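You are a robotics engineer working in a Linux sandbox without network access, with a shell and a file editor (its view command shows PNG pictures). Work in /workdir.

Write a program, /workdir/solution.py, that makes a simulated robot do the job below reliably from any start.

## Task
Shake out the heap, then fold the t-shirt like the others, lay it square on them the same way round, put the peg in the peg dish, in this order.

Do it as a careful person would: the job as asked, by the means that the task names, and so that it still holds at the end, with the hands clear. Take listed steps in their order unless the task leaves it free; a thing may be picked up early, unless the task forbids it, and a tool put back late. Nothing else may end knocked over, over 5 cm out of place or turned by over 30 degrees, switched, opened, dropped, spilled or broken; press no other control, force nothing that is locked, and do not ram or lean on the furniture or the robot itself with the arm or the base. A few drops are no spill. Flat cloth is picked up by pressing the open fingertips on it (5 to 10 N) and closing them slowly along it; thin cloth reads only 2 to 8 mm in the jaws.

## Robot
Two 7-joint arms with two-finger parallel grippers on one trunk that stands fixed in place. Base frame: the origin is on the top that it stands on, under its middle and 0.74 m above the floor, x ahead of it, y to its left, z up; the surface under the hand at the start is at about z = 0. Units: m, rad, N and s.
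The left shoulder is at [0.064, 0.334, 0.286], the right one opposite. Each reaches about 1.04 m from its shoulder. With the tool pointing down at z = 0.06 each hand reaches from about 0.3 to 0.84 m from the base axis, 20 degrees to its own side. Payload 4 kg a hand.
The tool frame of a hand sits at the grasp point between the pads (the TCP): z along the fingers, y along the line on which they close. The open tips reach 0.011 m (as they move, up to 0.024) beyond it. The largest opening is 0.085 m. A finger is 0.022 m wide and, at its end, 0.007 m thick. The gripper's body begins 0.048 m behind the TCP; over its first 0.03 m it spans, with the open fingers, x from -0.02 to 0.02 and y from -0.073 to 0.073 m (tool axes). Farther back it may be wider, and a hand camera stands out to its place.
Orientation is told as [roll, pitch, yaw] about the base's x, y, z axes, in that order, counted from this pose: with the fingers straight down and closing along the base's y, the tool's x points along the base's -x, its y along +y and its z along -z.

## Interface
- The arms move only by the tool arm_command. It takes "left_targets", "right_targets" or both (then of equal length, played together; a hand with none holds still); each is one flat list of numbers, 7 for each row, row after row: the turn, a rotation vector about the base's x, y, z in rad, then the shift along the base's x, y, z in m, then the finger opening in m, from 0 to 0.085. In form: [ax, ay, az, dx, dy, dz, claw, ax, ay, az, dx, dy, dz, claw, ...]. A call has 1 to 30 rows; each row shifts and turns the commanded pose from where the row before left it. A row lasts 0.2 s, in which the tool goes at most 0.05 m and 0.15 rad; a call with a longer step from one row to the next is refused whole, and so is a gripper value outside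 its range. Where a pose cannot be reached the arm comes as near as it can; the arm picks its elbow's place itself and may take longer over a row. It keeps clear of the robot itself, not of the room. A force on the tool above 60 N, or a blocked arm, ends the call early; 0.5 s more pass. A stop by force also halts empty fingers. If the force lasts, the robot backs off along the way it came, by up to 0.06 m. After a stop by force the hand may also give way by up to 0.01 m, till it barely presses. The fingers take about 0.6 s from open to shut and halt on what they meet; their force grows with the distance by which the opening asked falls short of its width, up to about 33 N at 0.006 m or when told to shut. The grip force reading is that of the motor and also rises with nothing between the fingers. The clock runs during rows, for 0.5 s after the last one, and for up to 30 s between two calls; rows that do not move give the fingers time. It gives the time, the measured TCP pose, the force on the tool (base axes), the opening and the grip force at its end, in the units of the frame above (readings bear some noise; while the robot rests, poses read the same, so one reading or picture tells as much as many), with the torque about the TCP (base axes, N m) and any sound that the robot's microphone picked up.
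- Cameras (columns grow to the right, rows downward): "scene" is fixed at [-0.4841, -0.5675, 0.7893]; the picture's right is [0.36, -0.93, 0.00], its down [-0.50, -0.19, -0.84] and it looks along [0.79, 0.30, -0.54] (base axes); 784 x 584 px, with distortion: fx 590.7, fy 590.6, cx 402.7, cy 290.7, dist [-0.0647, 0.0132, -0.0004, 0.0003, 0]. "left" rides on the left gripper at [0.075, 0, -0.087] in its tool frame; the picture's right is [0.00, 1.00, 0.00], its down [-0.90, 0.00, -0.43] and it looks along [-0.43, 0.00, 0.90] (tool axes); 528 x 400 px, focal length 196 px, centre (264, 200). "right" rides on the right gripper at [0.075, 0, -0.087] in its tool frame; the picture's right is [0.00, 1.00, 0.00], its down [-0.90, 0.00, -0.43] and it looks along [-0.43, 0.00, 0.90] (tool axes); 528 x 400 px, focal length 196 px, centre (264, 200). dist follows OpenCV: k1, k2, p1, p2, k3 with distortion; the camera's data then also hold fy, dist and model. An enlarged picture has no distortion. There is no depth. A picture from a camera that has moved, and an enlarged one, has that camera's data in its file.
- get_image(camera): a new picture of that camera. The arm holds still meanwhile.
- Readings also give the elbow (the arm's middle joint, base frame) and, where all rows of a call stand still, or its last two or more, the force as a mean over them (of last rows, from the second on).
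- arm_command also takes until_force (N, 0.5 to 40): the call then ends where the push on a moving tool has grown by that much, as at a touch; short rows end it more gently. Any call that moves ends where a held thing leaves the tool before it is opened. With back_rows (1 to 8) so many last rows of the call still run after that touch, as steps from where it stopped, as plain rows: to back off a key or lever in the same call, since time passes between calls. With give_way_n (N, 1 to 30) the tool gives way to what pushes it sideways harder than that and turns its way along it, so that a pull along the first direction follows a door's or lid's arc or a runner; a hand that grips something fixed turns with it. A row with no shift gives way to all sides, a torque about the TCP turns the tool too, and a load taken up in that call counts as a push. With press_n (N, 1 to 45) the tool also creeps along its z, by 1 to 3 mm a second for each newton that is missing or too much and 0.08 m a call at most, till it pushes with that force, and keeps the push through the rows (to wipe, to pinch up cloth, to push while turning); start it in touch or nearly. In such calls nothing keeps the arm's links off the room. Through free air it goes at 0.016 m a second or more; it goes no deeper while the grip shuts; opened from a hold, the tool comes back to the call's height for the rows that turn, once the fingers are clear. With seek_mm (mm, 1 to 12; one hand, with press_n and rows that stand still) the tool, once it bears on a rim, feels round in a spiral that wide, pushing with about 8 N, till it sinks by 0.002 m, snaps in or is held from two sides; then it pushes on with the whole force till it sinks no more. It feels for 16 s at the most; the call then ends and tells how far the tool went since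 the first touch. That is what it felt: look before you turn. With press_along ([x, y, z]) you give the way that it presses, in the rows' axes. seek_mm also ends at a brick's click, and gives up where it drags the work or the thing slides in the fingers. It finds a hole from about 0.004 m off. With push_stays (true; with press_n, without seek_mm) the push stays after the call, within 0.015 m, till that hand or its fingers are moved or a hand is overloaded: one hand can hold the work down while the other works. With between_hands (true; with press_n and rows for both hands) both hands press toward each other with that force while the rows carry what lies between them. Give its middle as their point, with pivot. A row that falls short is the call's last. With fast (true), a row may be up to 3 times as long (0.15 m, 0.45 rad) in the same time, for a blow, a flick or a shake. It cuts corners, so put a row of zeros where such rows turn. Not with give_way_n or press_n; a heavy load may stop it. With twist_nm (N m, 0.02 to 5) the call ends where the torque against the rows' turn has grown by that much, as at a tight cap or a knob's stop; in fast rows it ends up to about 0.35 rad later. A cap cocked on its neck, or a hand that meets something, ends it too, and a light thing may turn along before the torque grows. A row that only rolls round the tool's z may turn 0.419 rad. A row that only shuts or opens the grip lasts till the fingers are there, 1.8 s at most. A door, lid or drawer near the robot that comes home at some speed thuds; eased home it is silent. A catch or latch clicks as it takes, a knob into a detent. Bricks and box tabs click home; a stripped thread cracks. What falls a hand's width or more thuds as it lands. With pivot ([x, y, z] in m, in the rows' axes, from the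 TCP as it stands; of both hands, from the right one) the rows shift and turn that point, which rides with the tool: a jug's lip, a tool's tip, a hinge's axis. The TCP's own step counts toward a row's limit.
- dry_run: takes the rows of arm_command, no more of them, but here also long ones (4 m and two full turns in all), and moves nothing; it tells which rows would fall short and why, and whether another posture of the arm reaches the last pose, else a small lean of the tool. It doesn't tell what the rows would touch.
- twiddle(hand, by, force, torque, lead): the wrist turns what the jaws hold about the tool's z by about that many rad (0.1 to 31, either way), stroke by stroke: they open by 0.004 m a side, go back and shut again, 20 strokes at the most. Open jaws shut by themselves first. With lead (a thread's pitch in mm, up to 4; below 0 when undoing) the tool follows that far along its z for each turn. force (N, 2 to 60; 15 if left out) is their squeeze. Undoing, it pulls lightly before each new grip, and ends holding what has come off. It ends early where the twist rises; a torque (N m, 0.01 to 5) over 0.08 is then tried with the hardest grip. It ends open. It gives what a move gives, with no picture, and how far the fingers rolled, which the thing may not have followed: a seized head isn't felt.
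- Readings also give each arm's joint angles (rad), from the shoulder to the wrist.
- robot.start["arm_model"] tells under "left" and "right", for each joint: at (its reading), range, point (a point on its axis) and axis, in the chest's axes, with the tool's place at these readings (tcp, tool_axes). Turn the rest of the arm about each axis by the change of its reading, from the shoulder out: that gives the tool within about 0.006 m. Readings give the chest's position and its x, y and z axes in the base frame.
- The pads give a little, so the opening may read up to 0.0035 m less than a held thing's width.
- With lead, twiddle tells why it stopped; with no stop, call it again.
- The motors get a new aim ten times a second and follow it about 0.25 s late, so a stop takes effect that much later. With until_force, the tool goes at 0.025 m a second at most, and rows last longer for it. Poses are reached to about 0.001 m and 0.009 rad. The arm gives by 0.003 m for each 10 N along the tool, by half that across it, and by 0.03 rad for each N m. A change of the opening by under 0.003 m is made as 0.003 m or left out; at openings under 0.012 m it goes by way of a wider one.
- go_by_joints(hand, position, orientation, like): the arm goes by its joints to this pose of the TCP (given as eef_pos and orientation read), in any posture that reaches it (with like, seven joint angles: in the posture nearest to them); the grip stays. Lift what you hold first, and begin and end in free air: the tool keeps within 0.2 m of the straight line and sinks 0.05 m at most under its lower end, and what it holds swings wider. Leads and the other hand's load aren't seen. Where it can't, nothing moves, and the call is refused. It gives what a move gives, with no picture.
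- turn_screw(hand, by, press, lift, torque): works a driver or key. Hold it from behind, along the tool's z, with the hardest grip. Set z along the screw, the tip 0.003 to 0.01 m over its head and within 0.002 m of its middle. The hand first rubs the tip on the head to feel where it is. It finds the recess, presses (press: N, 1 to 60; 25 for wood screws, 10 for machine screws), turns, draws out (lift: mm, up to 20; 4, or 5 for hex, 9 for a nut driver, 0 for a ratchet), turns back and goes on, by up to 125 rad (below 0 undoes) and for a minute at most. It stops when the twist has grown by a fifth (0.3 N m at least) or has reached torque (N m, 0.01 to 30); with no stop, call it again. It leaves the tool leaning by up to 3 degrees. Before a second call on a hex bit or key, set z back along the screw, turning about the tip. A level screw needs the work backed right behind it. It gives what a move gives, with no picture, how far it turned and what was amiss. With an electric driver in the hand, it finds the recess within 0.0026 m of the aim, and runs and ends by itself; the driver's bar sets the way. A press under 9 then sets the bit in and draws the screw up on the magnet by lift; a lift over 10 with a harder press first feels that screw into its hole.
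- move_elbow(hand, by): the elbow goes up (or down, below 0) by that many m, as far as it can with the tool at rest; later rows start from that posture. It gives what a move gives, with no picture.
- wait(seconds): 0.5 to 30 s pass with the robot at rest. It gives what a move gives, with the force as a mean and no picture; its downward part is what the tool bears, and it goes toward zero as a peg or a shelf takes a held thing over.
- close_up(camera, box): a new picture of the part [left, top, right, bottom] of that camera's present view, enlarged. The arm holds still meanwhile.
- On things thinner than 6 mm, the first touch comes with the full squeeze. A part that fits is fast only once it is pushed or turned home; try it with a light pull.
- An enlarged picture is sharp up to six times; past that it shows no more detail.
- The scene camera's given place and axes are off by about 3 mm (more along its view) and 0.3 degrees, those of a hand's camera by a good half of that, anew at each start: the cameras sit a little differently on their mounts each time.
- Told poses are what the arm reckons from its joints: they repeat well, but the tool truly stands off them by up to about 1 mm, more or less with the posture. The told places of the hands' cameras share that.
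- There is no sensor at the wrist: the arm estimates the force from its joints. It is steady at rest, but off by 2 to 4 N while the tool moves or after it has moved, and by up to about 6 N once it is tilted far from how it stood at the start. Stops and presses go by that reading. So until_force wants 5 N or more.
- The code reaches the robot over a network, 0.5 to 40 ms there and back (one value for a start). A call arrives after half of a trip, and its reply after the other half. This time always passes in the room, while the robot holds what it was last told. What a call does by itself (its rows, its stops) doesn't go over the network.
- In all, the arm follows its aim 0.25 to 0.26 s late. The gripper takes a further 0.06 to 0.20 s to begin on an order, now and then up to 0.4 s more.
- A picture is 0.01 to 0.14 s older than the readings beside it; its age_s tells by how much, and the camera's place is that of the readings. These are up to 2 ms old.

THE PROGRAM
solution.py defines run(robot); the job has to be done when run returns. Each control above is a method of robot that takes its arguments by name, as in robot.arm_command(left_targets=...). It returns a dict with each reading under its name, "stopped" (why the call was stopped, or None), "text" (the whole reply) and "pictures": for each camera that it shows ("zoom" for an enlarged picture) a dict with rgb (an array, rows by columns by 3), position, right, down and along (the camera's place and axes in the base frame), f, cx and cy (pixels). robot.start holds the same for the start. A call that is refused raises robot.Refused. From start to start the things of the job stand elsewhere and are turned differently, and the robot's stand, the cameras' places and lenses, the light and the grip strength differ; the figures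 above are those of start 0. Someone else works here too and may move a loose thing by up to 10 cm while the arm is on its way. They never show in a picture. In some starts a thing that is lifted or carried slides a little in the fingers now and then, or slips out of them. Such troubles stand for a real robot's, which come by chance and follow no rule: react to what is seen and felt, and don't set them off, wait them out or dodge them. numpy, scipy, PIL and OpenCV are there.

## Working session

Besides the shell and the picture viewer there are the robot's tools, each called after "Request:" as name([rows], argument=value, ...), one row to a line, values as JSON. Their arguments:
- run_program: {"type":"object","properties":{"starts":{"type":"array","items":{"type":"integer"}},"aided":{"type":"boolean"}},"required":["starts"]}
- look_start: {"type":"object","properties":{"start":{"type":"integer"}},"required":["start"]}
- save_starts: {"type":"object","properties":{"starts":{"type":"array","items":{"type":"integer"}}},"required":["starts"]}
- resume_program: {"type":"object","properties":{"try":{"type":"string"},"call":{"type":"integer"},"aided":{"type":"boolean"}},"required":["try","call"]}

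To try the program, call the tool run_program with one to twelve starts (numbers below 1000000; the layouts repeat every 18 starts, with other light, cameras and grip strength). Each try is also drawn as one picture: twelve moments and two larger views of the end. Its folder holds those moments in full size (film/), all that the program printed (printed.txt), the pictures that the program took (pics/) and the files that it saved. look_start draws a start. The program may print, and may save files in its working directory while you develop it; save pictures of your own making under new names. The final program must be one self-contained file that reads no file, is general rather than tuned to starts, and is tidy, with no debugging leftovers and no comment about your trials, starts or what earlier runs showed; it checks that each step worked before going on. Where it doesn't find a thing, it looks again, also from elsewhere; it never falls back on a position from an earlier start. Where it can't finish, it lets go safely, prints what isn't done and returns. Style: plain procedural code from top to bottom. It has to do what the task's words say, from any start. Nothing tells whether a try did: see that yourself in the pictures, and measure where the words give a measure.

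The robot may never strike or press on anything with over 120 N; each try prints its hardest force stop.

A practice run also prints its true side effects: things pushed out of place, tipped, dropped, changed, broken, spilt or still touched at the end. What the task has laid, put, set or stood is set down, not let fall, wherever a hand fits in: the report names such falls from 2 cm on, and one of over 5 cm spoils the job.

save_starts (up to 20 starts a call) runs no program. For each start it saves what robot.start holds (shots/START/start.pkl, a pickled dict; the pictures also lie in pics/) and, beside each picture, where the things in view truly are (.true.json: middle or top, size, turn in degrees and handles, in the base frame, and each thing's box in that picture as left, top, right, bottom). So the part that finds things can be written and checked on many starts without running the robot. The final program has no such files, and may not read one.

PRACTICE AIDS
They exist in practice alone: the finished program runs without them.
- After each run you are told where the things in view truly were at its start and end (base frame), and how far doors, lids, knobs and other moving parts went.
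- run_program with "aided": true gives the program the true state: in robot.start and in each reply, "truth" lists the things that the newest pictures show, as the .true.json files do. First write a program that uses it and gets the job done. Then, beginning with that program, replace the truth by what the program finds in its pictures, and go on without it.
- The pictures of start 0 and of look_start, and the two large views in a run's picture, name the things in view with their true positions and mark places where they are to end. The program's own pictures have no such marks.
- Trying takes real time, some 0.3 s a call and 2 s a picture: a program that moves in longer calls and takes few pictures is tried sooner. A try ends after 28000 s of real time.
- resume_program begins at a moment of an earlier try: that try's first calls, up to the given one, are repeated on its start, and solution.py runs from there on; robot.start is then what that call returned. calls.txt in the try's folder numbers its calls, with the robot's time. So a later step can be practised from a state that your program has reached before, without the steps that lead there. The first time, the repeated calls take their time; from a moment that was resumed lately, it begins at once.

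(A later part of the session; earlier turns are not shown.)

```bash
cd /workdir; ls; cat mk.sh; cat src/a_motion.py
```

```text
dev
mk.sh
pics
runs
shots
solution.py
src
start0
v
#!/bin/bash
cat "$@" > /workdir/solution.py
import cv2
import numpy as np
from scipy.optimize import least_squares
from scipy.spatial.transform import Rotation

HANDS = ('left', 'right')
OTHER = {'left': 'right', 'right': 'left'}
SHOULDER = {'left': np.array([0.06, 0.33, 0.286]), 'right': np.array([0.06, -0.33, 0.286])}
LINKS = (0, 0, 0.4208, 0, 0.3143, 0, 0.3095)
JOINT_LIMITS = np.array([3.05, 2.2, 3.05, 2.53, 3.05, 2.04, 3.05])
ELBOW_TURN = {'left': 0.5, 'right': 0.0}
ARM_RADII = np.array([0.05] * 4 + [0.045] * 7 + [0.03, 0.02, 0.02, 0.012])
POSTS = np.concatenate([np.linspace([0, 0, 0.03], [-0.19, 0, 0.95], 10)]
                       + [np.linspace(top * [1, 1, 0.1], top, 4) for top in SHOULDER.values()])
OPEN = 0.085

# How firmly a waypoint keeps its lean along and across the jaws' travel, and its yaw.
LOOSE, STEADY, PINCH, AIMED, FIXED = (0.1, 0.1, 0.15), (0.5, 0.25, 2), (8, 0.4, 8), (3, 3, 3), (30, 30, 30)

state = {}


class Setback(Exception):
    """A step did not work out; the job goes on from a fresh look."""


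# ---------------------------------------------------------------- arms
# A pose is [x, y, z, lean x, lean y, yaw, opening]: the hand is yawed, then its tip is leaned toward (lean x, lean y).

def unit(vector):
    return np.asarray(vector, float) / np.linalg.norm(vector)


def across(vector):
    return np.array([-vector[1], vector[0]])


def heading(vector):
    return np.arctan2(vector[1], vector[0])


def turn_of(poses):
    poses = np.reshape(poses, (-1, 7))
    lean = np.c_[poses[:, 4], -poses[:, 3], 0 * poses[:, 3]]
    return Rotation.from_rotvec(lean) * Rotation.from_rotvec(poses[:, 5:6] * [0, 0, 1])


def take_reading(reply):
    state['reply'] = reply
    for hand in HANDS:
        turn = Rotation.from_euler('xyz', reply[hand + '_orientation'])
        tip = turn.apply([0, 0, -1])
        lean = tip[:2] / np.sinc(np.arccos(np.clip(-tip[2], -1, 1)) / np.pi)
        yaw = (Rotation.from_rotvec([lean[1], -lean[0], 0]).inv() * turn).as_rotvec()[2]
        yaw += 2 * np.pi * np.round((state[hand][5] - yaw) / (2 * np.pi))
        state[hand] = np.r_[reply[hand + '_eef_pos'], lean, yaw, state[hand][6]]


def arm_frames(hand, joints):
    """Joint points, joint axes, tool point and tool axes for a batch of joint angles."""
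    side = 1 if hand == 'left' else -1
    x, y, z = np.eye(3)[:, None] + np.zeros((len(joints), 3))
    point = SHOULDER[hand] + 0 * x
    signs = np.array([-side, 1, side, 1, side, 1, side])
    cos, sin = np.cos(joints * signs).T[..., None], np.sin(joints * signs).T[..., None]
    points, axes = [], []
    for i in range(7):
        points.append(point)
        if i % 2:
            axes.append(y)
            x, z = cos[i] * x - sin[i] * z, cos[i] * z + sin[i] * x
        else:
            axes.append(signs[i] * z)
            x, y = cos[i] * x + sin[i] * y, cos[i] * y - sin[i] * x
            point = point + LINKS[i] * z
    return np.stack(points, 1), np.stack(axes, 1), point, np.stack([-x, -y, z], 2)


def arm_spheres(hand, joints, opening):
    points, _, tcp, tool = arm_frames(hand, joints)
    shoulder, elbow, wrist = points[:, 1], points[:, 3], points[:, 5]
    spheres = [shoulder + (elbow - shoulder) * k for k in (0.3, 0.55, 0.78, 1)]
    spheres += [elbow + (wrist - elbow) * k for k in (0.25, 0.5, 0.75, 1)]
    spheres += [tcp + tool @ np.array(k) for k in ([0, 0, -0.24], [0, 0, -0.17], [0, 0, -0.1], [0.08, 0, -0.1])]
    spheres += [tcp - 0.055 * tool[..., 2] + k * (0.025 + 0.35 * opening[:, None]) * tool[..., 1] for k in (-1, 1)]
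    return np.stack(spheres + [tcp], 1)


def follow(hand, paths):
    """Joint angles with which the arm follows each of a batch of pose paths, moving its joints least."""
    goals = turn_of(paths).as_matrix().reshape(paths.shape[:2] + (3, 3)) * [-1, 1, -1]
    joints = np.tile(state['reply'][hand + '_joint angles'], (len(paths), 1))
    offset = arm_frames(hand, joints[:1])[2] - state[hand][:3]
    course = []
    for k in list(range(paths.shape[1])) + [-1]:
        points, axes, tcp, tool = arm_frames(hand, joints)
        spin = goals[:, k] @ tool.transpose(0, 2, 1)
        spin = spin[:, [2, 0, 1], [1, 2, 0]] - spin[:, [1, 2, 0], [2, 0, 1]]
        error = np.concatenate([paths[:, k, :3] + offset - tcp, 0.15 * spin], 1)
        jacobian = np.concatenate([np.cross(axes, tcp[:, None] - points), 0.3 * axes], 2)
        normal = jacobian.transpose(0, 2, 1) @ jacobian + 3e-4 * np.eye(6)
        joints = joints + (jacobian @ np.linalg.solve(normal, error[..., None]))[..., 0]
        course.append(joints)
    return np.stack(course[:-2] + course[-1:], 1)


def room_clearance(spheres):
    """Gap between each sphere of an arm and the shelf, the neighbouring bench, the walls and the table."""
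    wall, edge = state['corner']
    gaps = [wall - 0.02 * np.clip(spheres[..., 2] / 0.4, 0, 1) - spheres[..., 0], spheres[..., 1] - edge + 1.36,
            spheres[..., 2] + 0.03]
    for low, high in (([wall - 0.365, edge - 0.255, 0.36], [2, 2, 0.38]), ([wall - 0.35, edge - 0.24, 0.38], [2, 2, 0.47]),
                      ([wall - 0.15, edge - 0.24, 0.27], [2, 2, 0.36]), ([wall - 0.5, edge + 0.02, 0], [2, 2, 0.2])):
        outside = np.maximum(low - spheres, spheres - high)
        gaps.append(np.linalg.norm(np.maximum(outside, 0), axis=-1) + np.minimum(outside.max(-1), 0))
    return np.min(gaps, 0) - ARM_RADII


def nearest(spheres, others):
    squares = np.square(others).sum(-1)[:, None] - 2 * spheres @ others.transpose(0, 2, 1)
    return np.sqrt(squares.min(-1) + np.square(spheres).sum(-1) + 1e-9)


def strain(hand, paths, others):
    """Residuals that grow where paths come near limits, singular postures, the room or the other arm."""
    joints = follow(hand, paths)
    count, steps = joints.shape[:2]
    spheres = arm_spheres(hand, joints.reshape(-1, 7), paths[..., 6].ravel()).reshape(count, steps, -1, 3)
    wrist = paths[..., :3] + 0.3095 * turn_of(paths).apply([0, 0, 1]).reshape(count, steps, 3) - SHOULDER[hand]
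    span = np.linalg.norm(wrist, axis=-1)
    arm_gap = nearest(spheres, others) - ARM_RADII
    post_gap = (nearest(spheres, POSTS[None]) - ARM_RADII)[..., 2:]
    excess = [40 * (span - 0.715), 40 * (0.27 - span), 4 * (np.abs(joints) - JOINT_LIMITS + 0.15),
              1.0 * (0.45 - joints[..., 5]), 3 * (0.18 - np.linalg.norm(wrist[..., :2], axis=-1)),
              2 * (np.linalg.norm(paths[..., 3:5], axis=-1) - 1.6), 30 * (0.035 - room_clearance(spheres)),
              30 * (0.09 - arm_gap), 30 * (0.08 - post_gap)]
    motion = np.diff(joints, axis=1, prepend=np.tile(state['reply'][hand + '_joint angles'], (count, 1, 1)))
    parts = [np.maximum(part, 0) for part in excess] + [0.8 * motion, 0.9 * (joints[:, -1, 2] - ELBOW_TURN[hand])]
    return np.concatenate([part.reshape(count, -1) for part in parts], 1), spheres


def plan(hand, knots, firmness, samples, others):
    """Choose lean and yaw at the knots, as near the wanted ones as the arm and the room allow."""
    places = np.concatenate([k + np.arange(1, n + 1) / n for k, n in enumerate(samples)])
    blend = np.maximum(1 - np.abs(places[:, None] - np.arange(len(knots))), 0)
    cos, sin = np.cos(knots[1:, 5]), np.sin(knots[1:, 5])

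    def changed(changes):
        trial = np.tile(knots, (len(changes), 1, 1))
        trial[:, 1:, 3:6] += changes.reshape(len(changes), -1, 3)
        return trial

    def residuals(changes):
        x, y, yaw = changes.reshape(len(changes), -1, 3).transpose(2, 0, 1)
        wanted = np.stack([cos * y - sin * x, cos * x + sin * y, yaw], -1) * firmness
        return np.c_[strain(hand, blend @ changed(changes), others)[0], wanted.reshape(len(changes), -1)]

    def slopes(change):
        values = residuals(change + np.r_[np.zeros((1, len(change))), 0.01 * np.eye(len(change))])
        return (values[1:] - values[0]).T / 0.01

    share = np.where(firmness[:, 1] < 1, np.clip(0.35 + 1.3 * (knots[1:, 2] - 0.3), 0.35, 1), 0)
    leans = [(0, 0, 0)] + [(r * np.cos(a), r * np.sin(a), 0) for r in (0.7, 1.3) for a in np.arange(10) * np.pi / 5]
    guesses = np.array([np.outer(share, lean).ravel() for lean in leans])
    guess = guesses[np.argmin(np.square(residuals(guesses)).sum(1))]
    best = least_squares(lambda change: residuals(change[None])[0], guess, slopes, max_nfev=14, ftol=0.01).x
    knots = changed(best[None])[0]
    return knots, strain(hand, (blend @ knots)[None], others)[1][0]


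def to(point=None, z=None, yaw=None, lean=(0, 0), grip=None, firm=LOOSE):
    """A waypoint; what is left out stays as it was at the waypoint before."""
    pose = np.full(7, np.nan)
    if point is not None:
        pose[:len(point)] = point
    for index, value in ((2, z), (slice(3, 5), lean), (5, yaw), (6, grip)):
        if value is not None:
            pose[index] = value
    return pose, firm


def route(left=None, right=None, speed=0.5):
    """Poses, one for each row, that lead the hands through their waypoints together."""
    wishes = {hand: points for hand, points in (('right', right), ('left', left)) if points}
    knots = {}
    for hand, points in wishes.items():
        knots[hand] = [state[hand]]
        for pose, _ in points:
            knots[hand].append(np.where(np.isnan(pose), knots[hand][-1], pose))
        knots[hand] = np.array(knots[hand])

    def longest(columns):
        return np.max([np.linalg.norm(np.diff(k[:, columns], axis=0), axis=1) for k in knots.values()], 0)

    samples = np.ceil(np.maximum(longest(slice(0, 3)) / 0.06, longest(slice(5, 6)) / 0.3) + 1.01).astype(int)
    bodies = {hand: arm_spheres(hand, np.array([state['reply'][hand + '_joint angles']]), state[hand][6:])
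              for hand in HANDS}
    if len(wishes) == 2:
        bodies['left'] = bodies['left'] * 0 + SHOULDER['left']
    for hand, points in wishes.items():
        firmness = np.array([firm for _, firm in points], float)
        knots[hand], bodies[hand] = plan(hand, knots[hand], firmness, samples, bodies[OTHER[hand]])
        if room_clearance(bodies[hand]).min() < min(0.003, room_clearance(bodies[hand][0]).min() - 0.003):
            raise Setback(f'the {hand} arm has no clear way')
    counts = np.maximum(longest(slice(0, 3)) / (0.2 * np.array(speed)), longest(slice(3, 6)) / 0.3)
    counts = np.maximum(np.ceil(counts - 0.05), 1).astype(int)
    return {hand: np.concatenate([np.linspace(k[i], k[i + 1], n + 1)[1:] for i, n in enumerate(counts)])
            for hand, k in knots.items()}


def extend(paths, shifts, grips=None):
    """Append rows that shift all the hands alike and may change their opening."""
    longer = {}
    for hand, path in paths.items():
        rows = np.tile(path[-1], (len(shifts), 1))
        rows[:, :3] += np.cumsum(shifts, axis=0)
        if grips is not None:
            rows[:, 6] = grips
        longer[hand] = np.r_[path, rows]
    return longer


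def staying(*hands):
    return {hand: state[hand][None] for hand in hands}


def play(paths, **options):
    """Run the poses on the robot; a call that ends early is a setback."""
    length = len(next(iter(paths.values())))
    for first in range(0, length, 30):
        for hand, path in paths.items():
            poses = np.r_[[path[first - 1] if first else state[hand]], path[first:first + 30]]
            turns = (turn_of(poses[1:]) * turn_of(poses[:-1]).inv()).as_rotvec()
            options[hand + '_targets'] = np.c_[turns, np.diff(poses[:, :3], axis=0), poses[1:, 6]].ravel().tolist()
            state[hand] = poses[-1]
        goals = {hand: state[hand][:3] for hand in paths}
        take_reading(state['robot'].arm_command(fast='press_n' not in options, **options))
        if state['reply']['stopped']:
            raise Setback(state['reply']['stopped'])
        if any(np.linalg.norm(state[hand][:3] - goal) > 0.025 for hand, goal in goals.items()):
            raise Setback('a hand fell short')


def move(left=None, right=None, speed=0.5):
    play(route(left, right, speed))


def holds(hand):
    return state[hand][6] == 0 and state['reply'][hand + '_grip_width'] > 0.0007


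def check_holds(*hands):
    for hand in hands:
        if not holds(hand):
            raise Setback(f'the {hand} hand has no cloth')


def jaw_yaw(hand, point, direction, wanted=None):
    """The yaw that makes the jaws travel along a direction and keeps the wrist far from its stops."""
    if wanted is None:
        wanted = heading(np.asarray(point)[:2] - SHOULDER[hand][:2]) + np.pi
    yaw = heading(direction) + np.pi / 2
    return yaw + np.pi * np.round((wanted - yaw) / np.pi)
```

```bash
cd /workdir; cat src/b_vision.py; cat src/c_unfold.py; cat dev/hook.py; cat dev/mock.py; cat dev/m1.py; cat dev/util.py
```

```text
# ---------------------------------------------------------------- pictures
# Plans are pictures redrawn as seen from straight above: columns run along x, rows along y.

CELL = 0.002
PLAN_ORIGIN = np.array([-0.25, -1.0])
PLAN_SIZE = (550, 800)
PLAN_X, PLAN_Y = np.meshgrid(*(PLAN_ORIGIN[k] + CELL * np.arange(PLAN_SIZE[k]) for k in (0, 1)))


def camera_matrix(picture):
    right, down, along = (np.array(picture[key]) for key in ('right', 'down', 'along'))
    return np.array([picture['f'] * right + (picture['cx'] - 0.5) * along,
                     picture['f'] * down + (picture['cy'] - 0.5) * along, along])


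def project(picture, points):
    pixels = (np.asarray(points) - picture['position']) @ camera_matrix(picture).T
    return pixels[..., :2] / np.maximum(pixels[..., 2:], 1e-3)


def plan_view(picture, z):
    cells = np.array([[CELL, 0, 0], [0, CELL, 0], np.r_[PLAN_ORIGIN, z] - picture['position']]).T
    warp = camera_matrix(picture) @ cells
    pixels = picture['rgb'][::6, ::6].reshape(-1, 3).astype(np.float32)
    grey = np.median(pixels[(pixels.min(1) > 50) & (np.ptp(pixels, axis=1) < 0.27 * pixels.max(1))], axis=0)
    rgb = cv2.GaussianBlur(picture['rgb'] * (130 / grey), (0, 0), 0.7)
    rgb = cv2.warpPerspective(rgb, warp, PLAN_SIZE, flags=cv2.INTER_LINEAR | cv2.WARP_INVERSE_MAP)
    rgb[warp[2, 0] * np.arange(PLAN_SIZE[0]) + warp[2, 1] * np.arange(PLAN_SIZE[1])[:, None] + warp[2, 2] < 0.01] = 0
    return rgb


def photograph(hand):
    return state['robot'].get_image(camera=hand)['pictures'][hand]


def enlarge(hand, picture, points):
    """A sharper picture of the part of the view that holds the points."""
    pixels = project(picture, points)
    size = np.array(picture['rgb'].shape[1::-1])
    half = size * np.clip((np.ptp(pixels, axis=0) / size).max(), 0.18, 1) / 2
    middle = np.clip((pixels.min(0) + pixels.max(0)) / 2, half, size - half)
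    box = np.r_[middle - half, middle + half].round().astype(int).tolist()
    return state['robot'].close_up(camera=hand, box=box)['pictures']['zoom']


def colour_mask(rgb, colour):
    red, green, blue = cv2.split(rgb)
    total = red + green + blue + 30
    if colour == 'blue':
        return (blue - red > 0.1 * total) & (blue > green)
    if colour == 'green':
        return (green - red > 0.08 * total) & (green > blue)
    if colour == 'red':
        return (red - green > 0.13 * total) & (green - blue < 0.08 * total)
    return (green - blue > 0.1 * total) & (red > green)


def largest_blob(mask):
    """The largest patch of a mask, with its holes filled."""
    mask = cv2.morphologyEx(mask.astype(np.uint8), cv2.MORPH_OPEN, np.ones((3, 3), np.uint8))
    outlines = cv2.findContours(mask, cv2.RETR_EXTERNAL, cv2.CHAIN_APPROX_NONE)[0]
    blob = np.zeros_like(mask)
    if outlines:
        cv2.drawContours(blob, [max(outlines, key=cv2.contourArea)], -1, 1, -1)
    return blob > 0


def points_of(mask):
    return np.c_[PLAN_X[mask], PLAN_Y[mask]]


def find_room_corner(picture):
    """Where the green mat of the next bench meets the back wall; the shelf and the side wall are reckoned from it."""
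    mat = points_of(largest_blob(colour_mask(plan_view(picture, 0), 'green')))
    if len(mat) < 500:
        return None
    edge = np.percentile(mat[:, 1], 0.5) - 0.005
    return np.array([mat[mat[:, 1] < edge + 0.025, 0].max(), edge])


# ---------------------------------------------------------------- handling cloth

def shelf_edge():
    return state['corner'][1] - 0.255


def work_middle():
    """The y of the middle of the free table between the shelf and the tray."""
    return state['corner'][1] - 0.58


def parked(hand):
    if hand == 'left':
        return to([0.19, min(shelf_edge() - 0.11, 0.12), 0.38], yaw=2.0, grip=OPEN, firm=STEADY)
    return to([0.3, -0.6, 0.4], yaw=2.4, grip=OPEN, firm=STEADY)


def beside_shelf(point):
    """Where a hand can come down or go up on its way to or from a point of the table."""
    return [point[0], min(point[1], shelf_edge() - 0.1)]


def shirt_mask(picture, z=0.005):
    wall, edge = state['corner']
    pile = (PLAN_Y < edge - 0.92) & (PLAN_X < wall - 0.33)
    return largest_blob(colour_mask(plan_view(picture, z), 'blue') & ~pile & (PLAN_Y < edge) & (PLAN_X > wall - 0.8))


def rising(hand):
    x, y, z = state[hand][:3]
    return to(beside_shelf([x, y]), z=max(z, 0.16), lean=None)


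def overview():
    """Look down on the free table with the right hand's camera."""
    view = to([0.33, work_middle(), 0.5], yaw=np.pi, lean=(0.14, 0), grip=OPEN, firm=AIMED)
    move(left=[rising('left'), parked('left')], right=[rising('right'), view], speed=0.7)
    return photograph('right')


def tip_reach(opening):
    """How far the fingertips stand beyond the TCP."""
    return 0.0571 * np.sqrt(1 - ((opening / 2 - 0.005) / 0.0571) ** 2) - 0.0328


def pinch(spots, opening=0.06, floor=0.0):
    """Press the open fingertips on flat cloth and close them slowly along it. spots: hand -> (point, yaw)."""
    points = {hand: [to(beside_shelf(point), z=floor + 0.15, yaw=yaw, grip=opening, firm=STEADY),
                     to(point, z=floor + 0.06, firm=PINCH), to(z=floor + 0.035, firm=PINCH)]
              for hand, (point, yaw) in spots.items()}
    paths = extend(route(speed=[0.7, 0.4, 0.15], **points), np.zeros((3, 3)))
    for path in paths.values():
        lean = np.linalg.norm(path[-1, 3:5])
        path[-3:, 2] = floor + tip_reach(opening) * np.cos(lean) + 0.011 * np.sin(lean) + np.array([0.004, 0, 0])
    play(paths)
    grips = np.r_[np.arange(opening - 0.012, 0.011, -0.012), 0, 0, 0]
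    rises = np.diff(tip_reach(np.r_[opening, opening, grips[:-1]])) + 0.0001
    play(extend(staying(*spots), np.outer(rises, [0, 0, 1]), grips))
    check_holds(*spots)


def let_go(*hands):
    paths = extend(staying(*hands), np.outer([0.001, 0.001, 0.001], [0, 0, 1]), 0.05)
    for hand, path in paths.items():
        back = turn_of(path[-1]).apply([0, 0, 0.025])[0]
        paths[hand] = extend({hand: path}, [back, back])[hand]
    play(paths)


def shaken(paths, times=2):
    return extend(paths, np.outer([0, -0.09] + [0.09, -0.09] * times + [0.05, 0.04, 0], [0, 0, 1]))


def take_heap():
    """Take the crumpled shirt by its top with the right hand."""
    for height in (0.095, 0.05, 0):
        cloth = points_of(shirt_mask(overview(), 0.05))
        if len(cloth) < 1000:
            raise Setback('the shirt is not in sight')
        point = cloth[np.argmin(np.linalg.norm(cloth - cloth.mean(0), axis=1))]
        yaw = jaw_yaw('right', point, across(point - SHOULDER['right'][:2]))
        if height == 0:
            return pinch({'right': (point, yaw)})
        paths = route(right=[to(point, z=0.2, yaw=yaw, firm=STEADY), to(z=height, firm=PINCH)], speed=[0.7, 0.3])
        play(extend(paths, np.outer([0, 0.001, 0.001, 0.001, 0.001], [0, 0, 1]), [OPEN, 0, 0, 0, 0]))
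        if holds('right'):
            return


def take_lowest_tip(hand, longest):
    """Shake the shirt from one hand, trail its lowest end on the table and pinch that with the other hand.

    Returns the length of the cloth between the two grips."""
    free, side, middle = OTHER[hand], 1 if hand == 'left' else -1, work_middle()
    start = np.array([0.47, middle - 0.13 * side])
    end = np.array([0.27, middle + 0.22]) if hand == 'left' else np.array([0.32, middle - 0.27])
    way = unit(end - start)
    yaw = heading(start - SHOULDER[hand][:2]) + np.pi
    halfway = (np.array(beside_shelf(state[hand])) + start) / 2
    waypoints = {hand: [rising(hand), to(halfway, z=0.45, yaw=yaw), to(start, z=longest + 0.1)],
                 free: [rising(free), parked(free), parked(free)]}
    paths = route(speed=0.55, **waypoints)
    shake = shaken({hand: paths[hand]})[hand]
    play({hand: shake, free: extend(paths, np.zeros((len(shake) - len(paths[free]), 3)))[free]})
    check_holds(hand)
    low = longest - np.linalg.norm(end - start)
    view = start + 0.05 * way + 0.1 * unit(SHOULDER[free][:2] - start)
    outward = unit(view - SHOULDER[free][:2])
    view = to(view, z=0.36, yaw=heading(outward) + np.pi, lean=0.3 * outward, firm=STEADY)
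    waypoints = {hand: [to(z=longest), to((start + end) / 2, z=(longest + low) / 2), to(end, z=low)],
                 free: [parked(free), parked(free), view]}
    move(speed=[0.25, 0.35, 0.35], **waypoints)
    while True:
        cloth = points_of(shirt_mask(photograph(free)))
        behind = (end - cloth) @ way
        if len(cloth) > 200 and behind.max() > 0.13:
            break
        if state[hand][2] < 0.1:
            raise Setback('no end of the shirt trails on the table')
        end = end + 0.06 * way
        move(speed=0.3, **{hand: [to(end, z=max(state[hand][2] - 0.17, 0.06))]})
    farthest = cloth[np.argmax(behind)]
    tip = cloth[np.linalg.norm(cloth - farthest, axis=1) < 0.045].mean(0)
    length = state[hand][2] + np.linalg.norm(tip - end)
    pinch({free: (tip, jaw_yaw(free, tip, across(way)))})
    return length


def lay_out(span, depth):
    """Stretch the shirt between the hands, shake it and draw it out over the table, away from the robot."""
    far = min(state['corner'][0] - 0.07, 0.62)
    high = shelf_edge() - 0.08
    low = max(work_middle() - 0.31 + span, work_middle() + span / 2)
    near = 0.19
    stations = [(0.3, high - 0.03, 0.4, 0.75 * span), (near, high, depth + 0.12, span)]
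    waypoints = {'left': [rising('left')], 'right': [rising('right')]}
    for x, y, z, width in stations:
        waypoints['left'].append(to([x, y, z], yaw=np.pi / 2))
        waypoints['right'].append(to([x, y - width, z], yaw=np.pi / 2))
    play(shaken(route(speed=0.45, **waypoints), 1))
    check_holds(*HANDS)
    stations = [(near, high, depth, LOOSE), (near + (far - near) * 0.5, high, depth * 0.45, LOOSE),
                (far - 0.06, low, 0.05, STEADY), (far, low, 0.03, STEADY)]
    move(left=[to([x, y, z], yaw=np.pi / 2, firm=firm) for x, y, z, firm in stations],
         right=[to([x, y - span, z], yaw=np.pi / 2, firm=firm) for x, y, z, firm in stations], speed=0.3)
    check_holds(*HANDS)
    let_go(*HANDS)


def shake_out():
    """From any heap to the shirt lying open, drawn out by two far ends."""
    take_heap()
    hand, longest = 'right', 0.58
    for attempt in range(4):
        length = take_lowest_tip(hand, longest)
        if attempt and length > 0.66:
            break
        let_go(hand)
        hand, longest = OTHER[hand], 0.78
    lay_out(min(length - 0.04, 0.69), 0.4)


def begin(robot):
    state.update(robot=robot, corner=np.array([0.63, 0.42]))
    for hand in HANDS:
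        state[hand] = np.array([0, 0, 0, 0, 0, 1.0, OPEN])
    take_reading(robot.start)
    corner = find_room_corner(robot.start['pictures']['left'])
    move(left=[to([0.36, 0.0, 0.36], yaw=np.pi / 2, firm=AIMED)], right=[to([0.36, -0.5, 0.36], yaw=2.2, firm=STEADY)], speed=0.7)
    if corner is None:
        corner = find_room_corner(photograph('left'))
    if corner is not None:
        state['corner'] = corner


# ---- development harness
import time, pickle, os, re, sys, traceback
np.set_printoptions(precision=3, suppress=True, linewidth=220)
DEV = dict(n=0, t0=time.time(), cpu=time.process_time())
START = int(re.findall(r'start(\d+)', os.getcwd())[0]) if re.findall(r'start(\d+)', os.getcwd()) else -1
def log(*a):
    with open('log.txt', 'a') as f: f.write(' '.join(str(x) for x in a) + '\n')
def where():
    return '>'.join(f.name for f in traceback.extract_stack() if f.name in globals() and f.name not in ('where', 'run', 'main', 'play', 'move'))
class Spy:
    def __init__(self, robot): self.robot = robot; self.start = robot.start; self.Refused = robot.Refused
    def __getattr__(self, name):
        def call(**kw):
            cpu = time.process_time() - DEV['cpu']
            r = getattr(self.robot, name)(**kw); DEV['n'] += 1; n = DEV['n']
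            head = f"#{n} [{time.time()-DEV['t0']:.0f}s t={r.get('t', 0):.1f} cpu={cpu:.2f}] {name} {where()}"
            T = next((t for t in r.get('truth') or [] if isinstance(t, dict) and 'lies_open' in t), None)
            if name in ('get_image', 'close_up'):
                log(head, *(['\n     T', {k: v for k, v in T.items() if k not in ('box', 'name', 'corners')}] if T else []))
                p = r['pictures']['zoom' if name == 'close_up' else kw['camera']]
                pickle.dump(dict(p, truth=T, corner=state['corner'], poses={h: state[h].copy() for h in HANDS}), open(f"p{n:03d}_{where().split('>')[-2]}_{kw['camera']}{'z' if name == 'close_up' else ''}.pkl", 'wb'))
            elif 'left_eef_pos' in r:
                hs = [h for h in HANDS if h + '_targets' in kw or kw.get('hand') == h]
                rows = len(kw.get(hs[0] + '_targets', [])) // 7 if hs else 0
                log(head, f"rows={rows} stop={r['stopped']}", *[f"\n     {h[0]} {np.array(r[h+'_eef_pos'])} o={state[h][3:6].round(2)} F={r[h+'_wrist_force']} w={r[h+'_grip_width']} f={r[h+'_finger_force']} q={np.round(r[h+'_joint angles'], 2)}" for h in hs])
                for k, v in r.items():
                    if k not in ('stopped', 'text', 't', 'truth', 'pictures') and not k.startswith(('left_', 'right_', 'chest')) and 'allow a turn' not in k: log('     !!', k, v)
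            pickle.dump({k: v for k, v in state.items() if k not in ('robot', 'reply')}, open(f's{n:03d}.st', 'wb'))
            DEV['cpu'] = time.process_time()
            return r
        return call
def restore(robot, folder, n):
    state.update(pickle.load(open(f'/workdir/runs/{folder}/s{n:03d}.st', 'rb')), robot=robot); DEV['n'] = n
    r = robot.start if 'left_joint angles' in robot.start else robot.wait(seconds=0.5)
    take_reading(r)
print = log
def run(robot):
    try: main(Spy(robot))
    except Exception: log('EXC', traceback.format_exc())
import sys; sys.path.insert(0,'/workdir/dev')
import kin, numpy as np, pickle, time
from scipy.spatial.transform import Rotation as Rot
class Mock:
    Refused=RuntimeError
    def __init__(s,n,G):
        s.start=pickle.load(open(f'/workdir/shots/{n}/start.pkl','rb')); s.G=G; s.t=0
        s.q={h:np.array(s.start[h+'_joint angles']) for h in ('left','right')}; s.g={h:0.085 for h in s.q}; s.worst=9
    def reply(s):
        r=dict(t=s.t,stopped=None,text='')
        for h in s.q:
            t,R,_,_=kin.fk(h,s.q[h]); r[h+'_eef_pos']=t; r[h+'_orientation']=Rot.from_matrix(R@kin.R0).as_euler('xyz'); r[h+'_joint angles']=s.q[h].copy()
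            r[h+'_grip_width']=max(s.g[h],0.003); r[h+'_wrist_force']=[0,0,0]; r[h+'_finger_force']=0
        return r
    def arm_command(s,left_targets=None,right_targets=None,fast=False,**kw):
        rows={h:np.reshape(v,(-1,7)) for h,v in (('left',left_targets),('right',right_targets)) if v}
        P={h:list(kin.fk(h,s.q[h])[:2]) for h in rows}; info={h:dict(err=0,room=9,j6=9,lim=9) for h in rows}; arm=9; t0=s.t
        for h in rows:
            assert len(rows[h])<=30
            assert np.linalg.norm(rows[h][:,:3],axis=1).max()<=(0.45 if fast else 0.15) and np.linalg.norm(rows[h][:,3:6],axis=1).max()<=(0.15 if fast else 0.05),rows[h]
        for i in range(len(next(iter(rows.values())))):
            dt=0.2
            for h in rows:
                r=rows[h][i]; q0=s.q[h]; s.g[h]=r[6]
                for k in range(3):
                    P[h]=[P[h][0]+r[3:6]/3,Rot.from_rotvec(r[:3]/3).as_matrix()@P[h][1]]; s.q[h],e=kin.ik(h,*P[h],s.q[h],20)
                    I=info[h]; I['err']=max(I['err'],e); I['j6']=min(I['j6'],s.q[h][5]); I['lim']=min(I['lim'],(s.G['JOINT_LIMITS']-abs(s.q[h])).min())
                    I['room']=min(I['room'],s.G['room_clearance'](s.G['arm_spheres'](h,s.q[h][None],np.array([r[6]])))[0,:-1].min())
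                dt=max(dt,abs(s.q[h]-q0).max()/1.2)
            a,b=kin.chain('left',s.q['left']),kin.chain('right',s.q['right'])
            arm=min(arm,min(kin.segd(a[i],a[i+1],b[j],b[j+1]) for i in range(5) for j in range(5)))
            s.t+=dt
        s.t+=0.5
        r=s.reply()
        bad=arm<0.125 or any(I['err']>0.003 or I['room']<0.012 or I['j6']<0.1 for I in info.values())
        r[('BAD ' if bad else 'ok ')+f'dt={s.t-t0:.1f} arm={arm:.3f}']={h:{k:round(float(v),3) for k,v in I.items()} for h,I in info.items()}
        return r
    def get_image(s,camera): return dict(s.reply(),pictures={camera:{}})
    def close_up(s,camera,box): return dict(s.reply(),pictures={'zoom':{}})
import sys,os; sys.path.insert(0,'/workdir/dev'); from mock import *
os.makedirs('/tmp/mock',exist_ok=True); os.chdir('/tmp/mock'); os.system('rm -f *')
exec(''.join(open('/workdir/'+f).read() for f in ('src/a_motion.py','src/b_vision.py','src/c_unfold.py','dev/hook.py')))
n=int(sys.argv[1]); heap={12:(0.081,-0.165),6:(0.181,-0.065),0:(0.169,-0.135)}[n]
def shirt_mask(p,z=0):
    w=where()
    if 'take_heap' in w: c=heap
    elif state['left'][6]==0: c=(0.45,work_middle()-0.12)
    else: c=(0.41,work_middle()-0.02)
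    return np.hypot(PLAN_X-c[0],PLAN_Y-c[1])<0.045
def main(robot):
    begin(robot); shake_out(); overview()
run(Mock(n,globals()))
import pickle, numpy as np, cv2, json, glob, os
from PIL import Image
def load(f):
    if f.endswith('.pkl'): return pickle.load(open(f,'rb'))
    d=json.load(open(f[:-4]+'.json')); d={k:(np.array(v) if isinstance(v,list) else v) for k,v in d.items()}
    d['rgb']=np.array(Image.open(f).convert('RGB')); return d
def proj(p,P):
    d=np.asarray(P,float)-p['position']; z=d@p['along']; x=d@p['right']/z; y=d@p['down']/z
    if 'dist' in p:
        k1,k2,p1,p2,k3=p['dist']; r=x*x+y*y; s=1+k1*r+k2*r*r+k3*r**3
        x,y=x*s+2*p1*x*y+p2*(r+2*x*x),y*s+p1*(r+2*y*y)+2*p2*x*y
    u=p['f']*x+p['cx']; v=p.get('fy',p['f'])*y+p['cy']
    return np.where(z>0,u,-1e4),np.where(z>0,v,-1e4)
def ray(p,u,v):
    x=(u-p['cx'])/p['f']; y=(v-p['cy'])/p.get('fy',p['f'])
    if 'dist' in p:
        x,y=cv2.undistortPoints(np.array([[[x,y]]],float),np.eye(3),np.array(p['dist'],float))[0,0]
    return p['along']+x*p['right']+y*p['down']
def onz(p,u,v,z=0):
    r=ray(p,u,v); return p['position']+r*(z-p['position'][2])/r[2]
def tri(obs):
    A=np.zeros((3,3));b=np.zeros(3)
    for p,u,v in obs:
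        r=ray(p,u,v);r/=np.linalg.norm(r);M=np.eye(3)-np.outer(r,r);A+=M;b+=M@p['position']
    return np.linalg.solve(A,b)
def top(p,z=0,x=(-0.25,0.8),y=(-0.95,0.6),res=0.002,grid=True):
    X,Y=np.meshgrid(np.arange(x[1],x[0],-res),np.arange(y[1],y[0],-res),indexing='ij')
    u,v=proj(p,np.stack([X,Y,np.full_like(X,z)],-1))
    im=cv2.remap(p['rgb'],(u-0.5).astype('f4'),(v-0.5).astype('f4'),cv2.INTER_LINEAR)
    if grid:
        for gx in np.arange(np.ceil(x[0]*10)/10,x[1],0.1):
            r=int(round((x[1]-gx)/res)); im[r:r+1,::3]=(255,255,0); cv2.putText(im,f'{gx:.1f}',(0,r),0,0.35,(255,0,0))
        for gy in np.arange(np.ceil(y[0]*10)/10,y[1],0.1):
            c=int(round((y[1]-gy)/res)); im[::3,c:c+1]=(255,255,0); cv2.putText(im,f'{gy:.1f}',(c,10),0,0.35,(255,0,0))
    return im
def sheet(ims,cols,name,w=None,labels=None):
    ims=[np.array(Image.open(i).convert('RGB')) if isinstance(i,str) else i for i in ims]
    if w: ims=[cv2.resize(i,(w,int(i.shape[0]*w/i.shape[1])),interpolation=cv2.INTER_AREA) for i in ims]
    W=max(i.shape[1] for i in ims);H=max(i.shape[0] for i in ims)
    out=np.zeros((H*((len(ims)+cols-1)//cols),W*cols,3),'u1')
    for k,i in enumerate(ims):
        out[k//cols*H:k//cols*H+i.shape[0],k%cols*W:k%cols*W+i.shape[1]]=i
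        if labels: cv2.putText(out,str(labels[k]),(k%cols*W+4,k//cols*H+16),0,0.5,(255,255,0),1)
    Image.fromarray(out).save(name)
```

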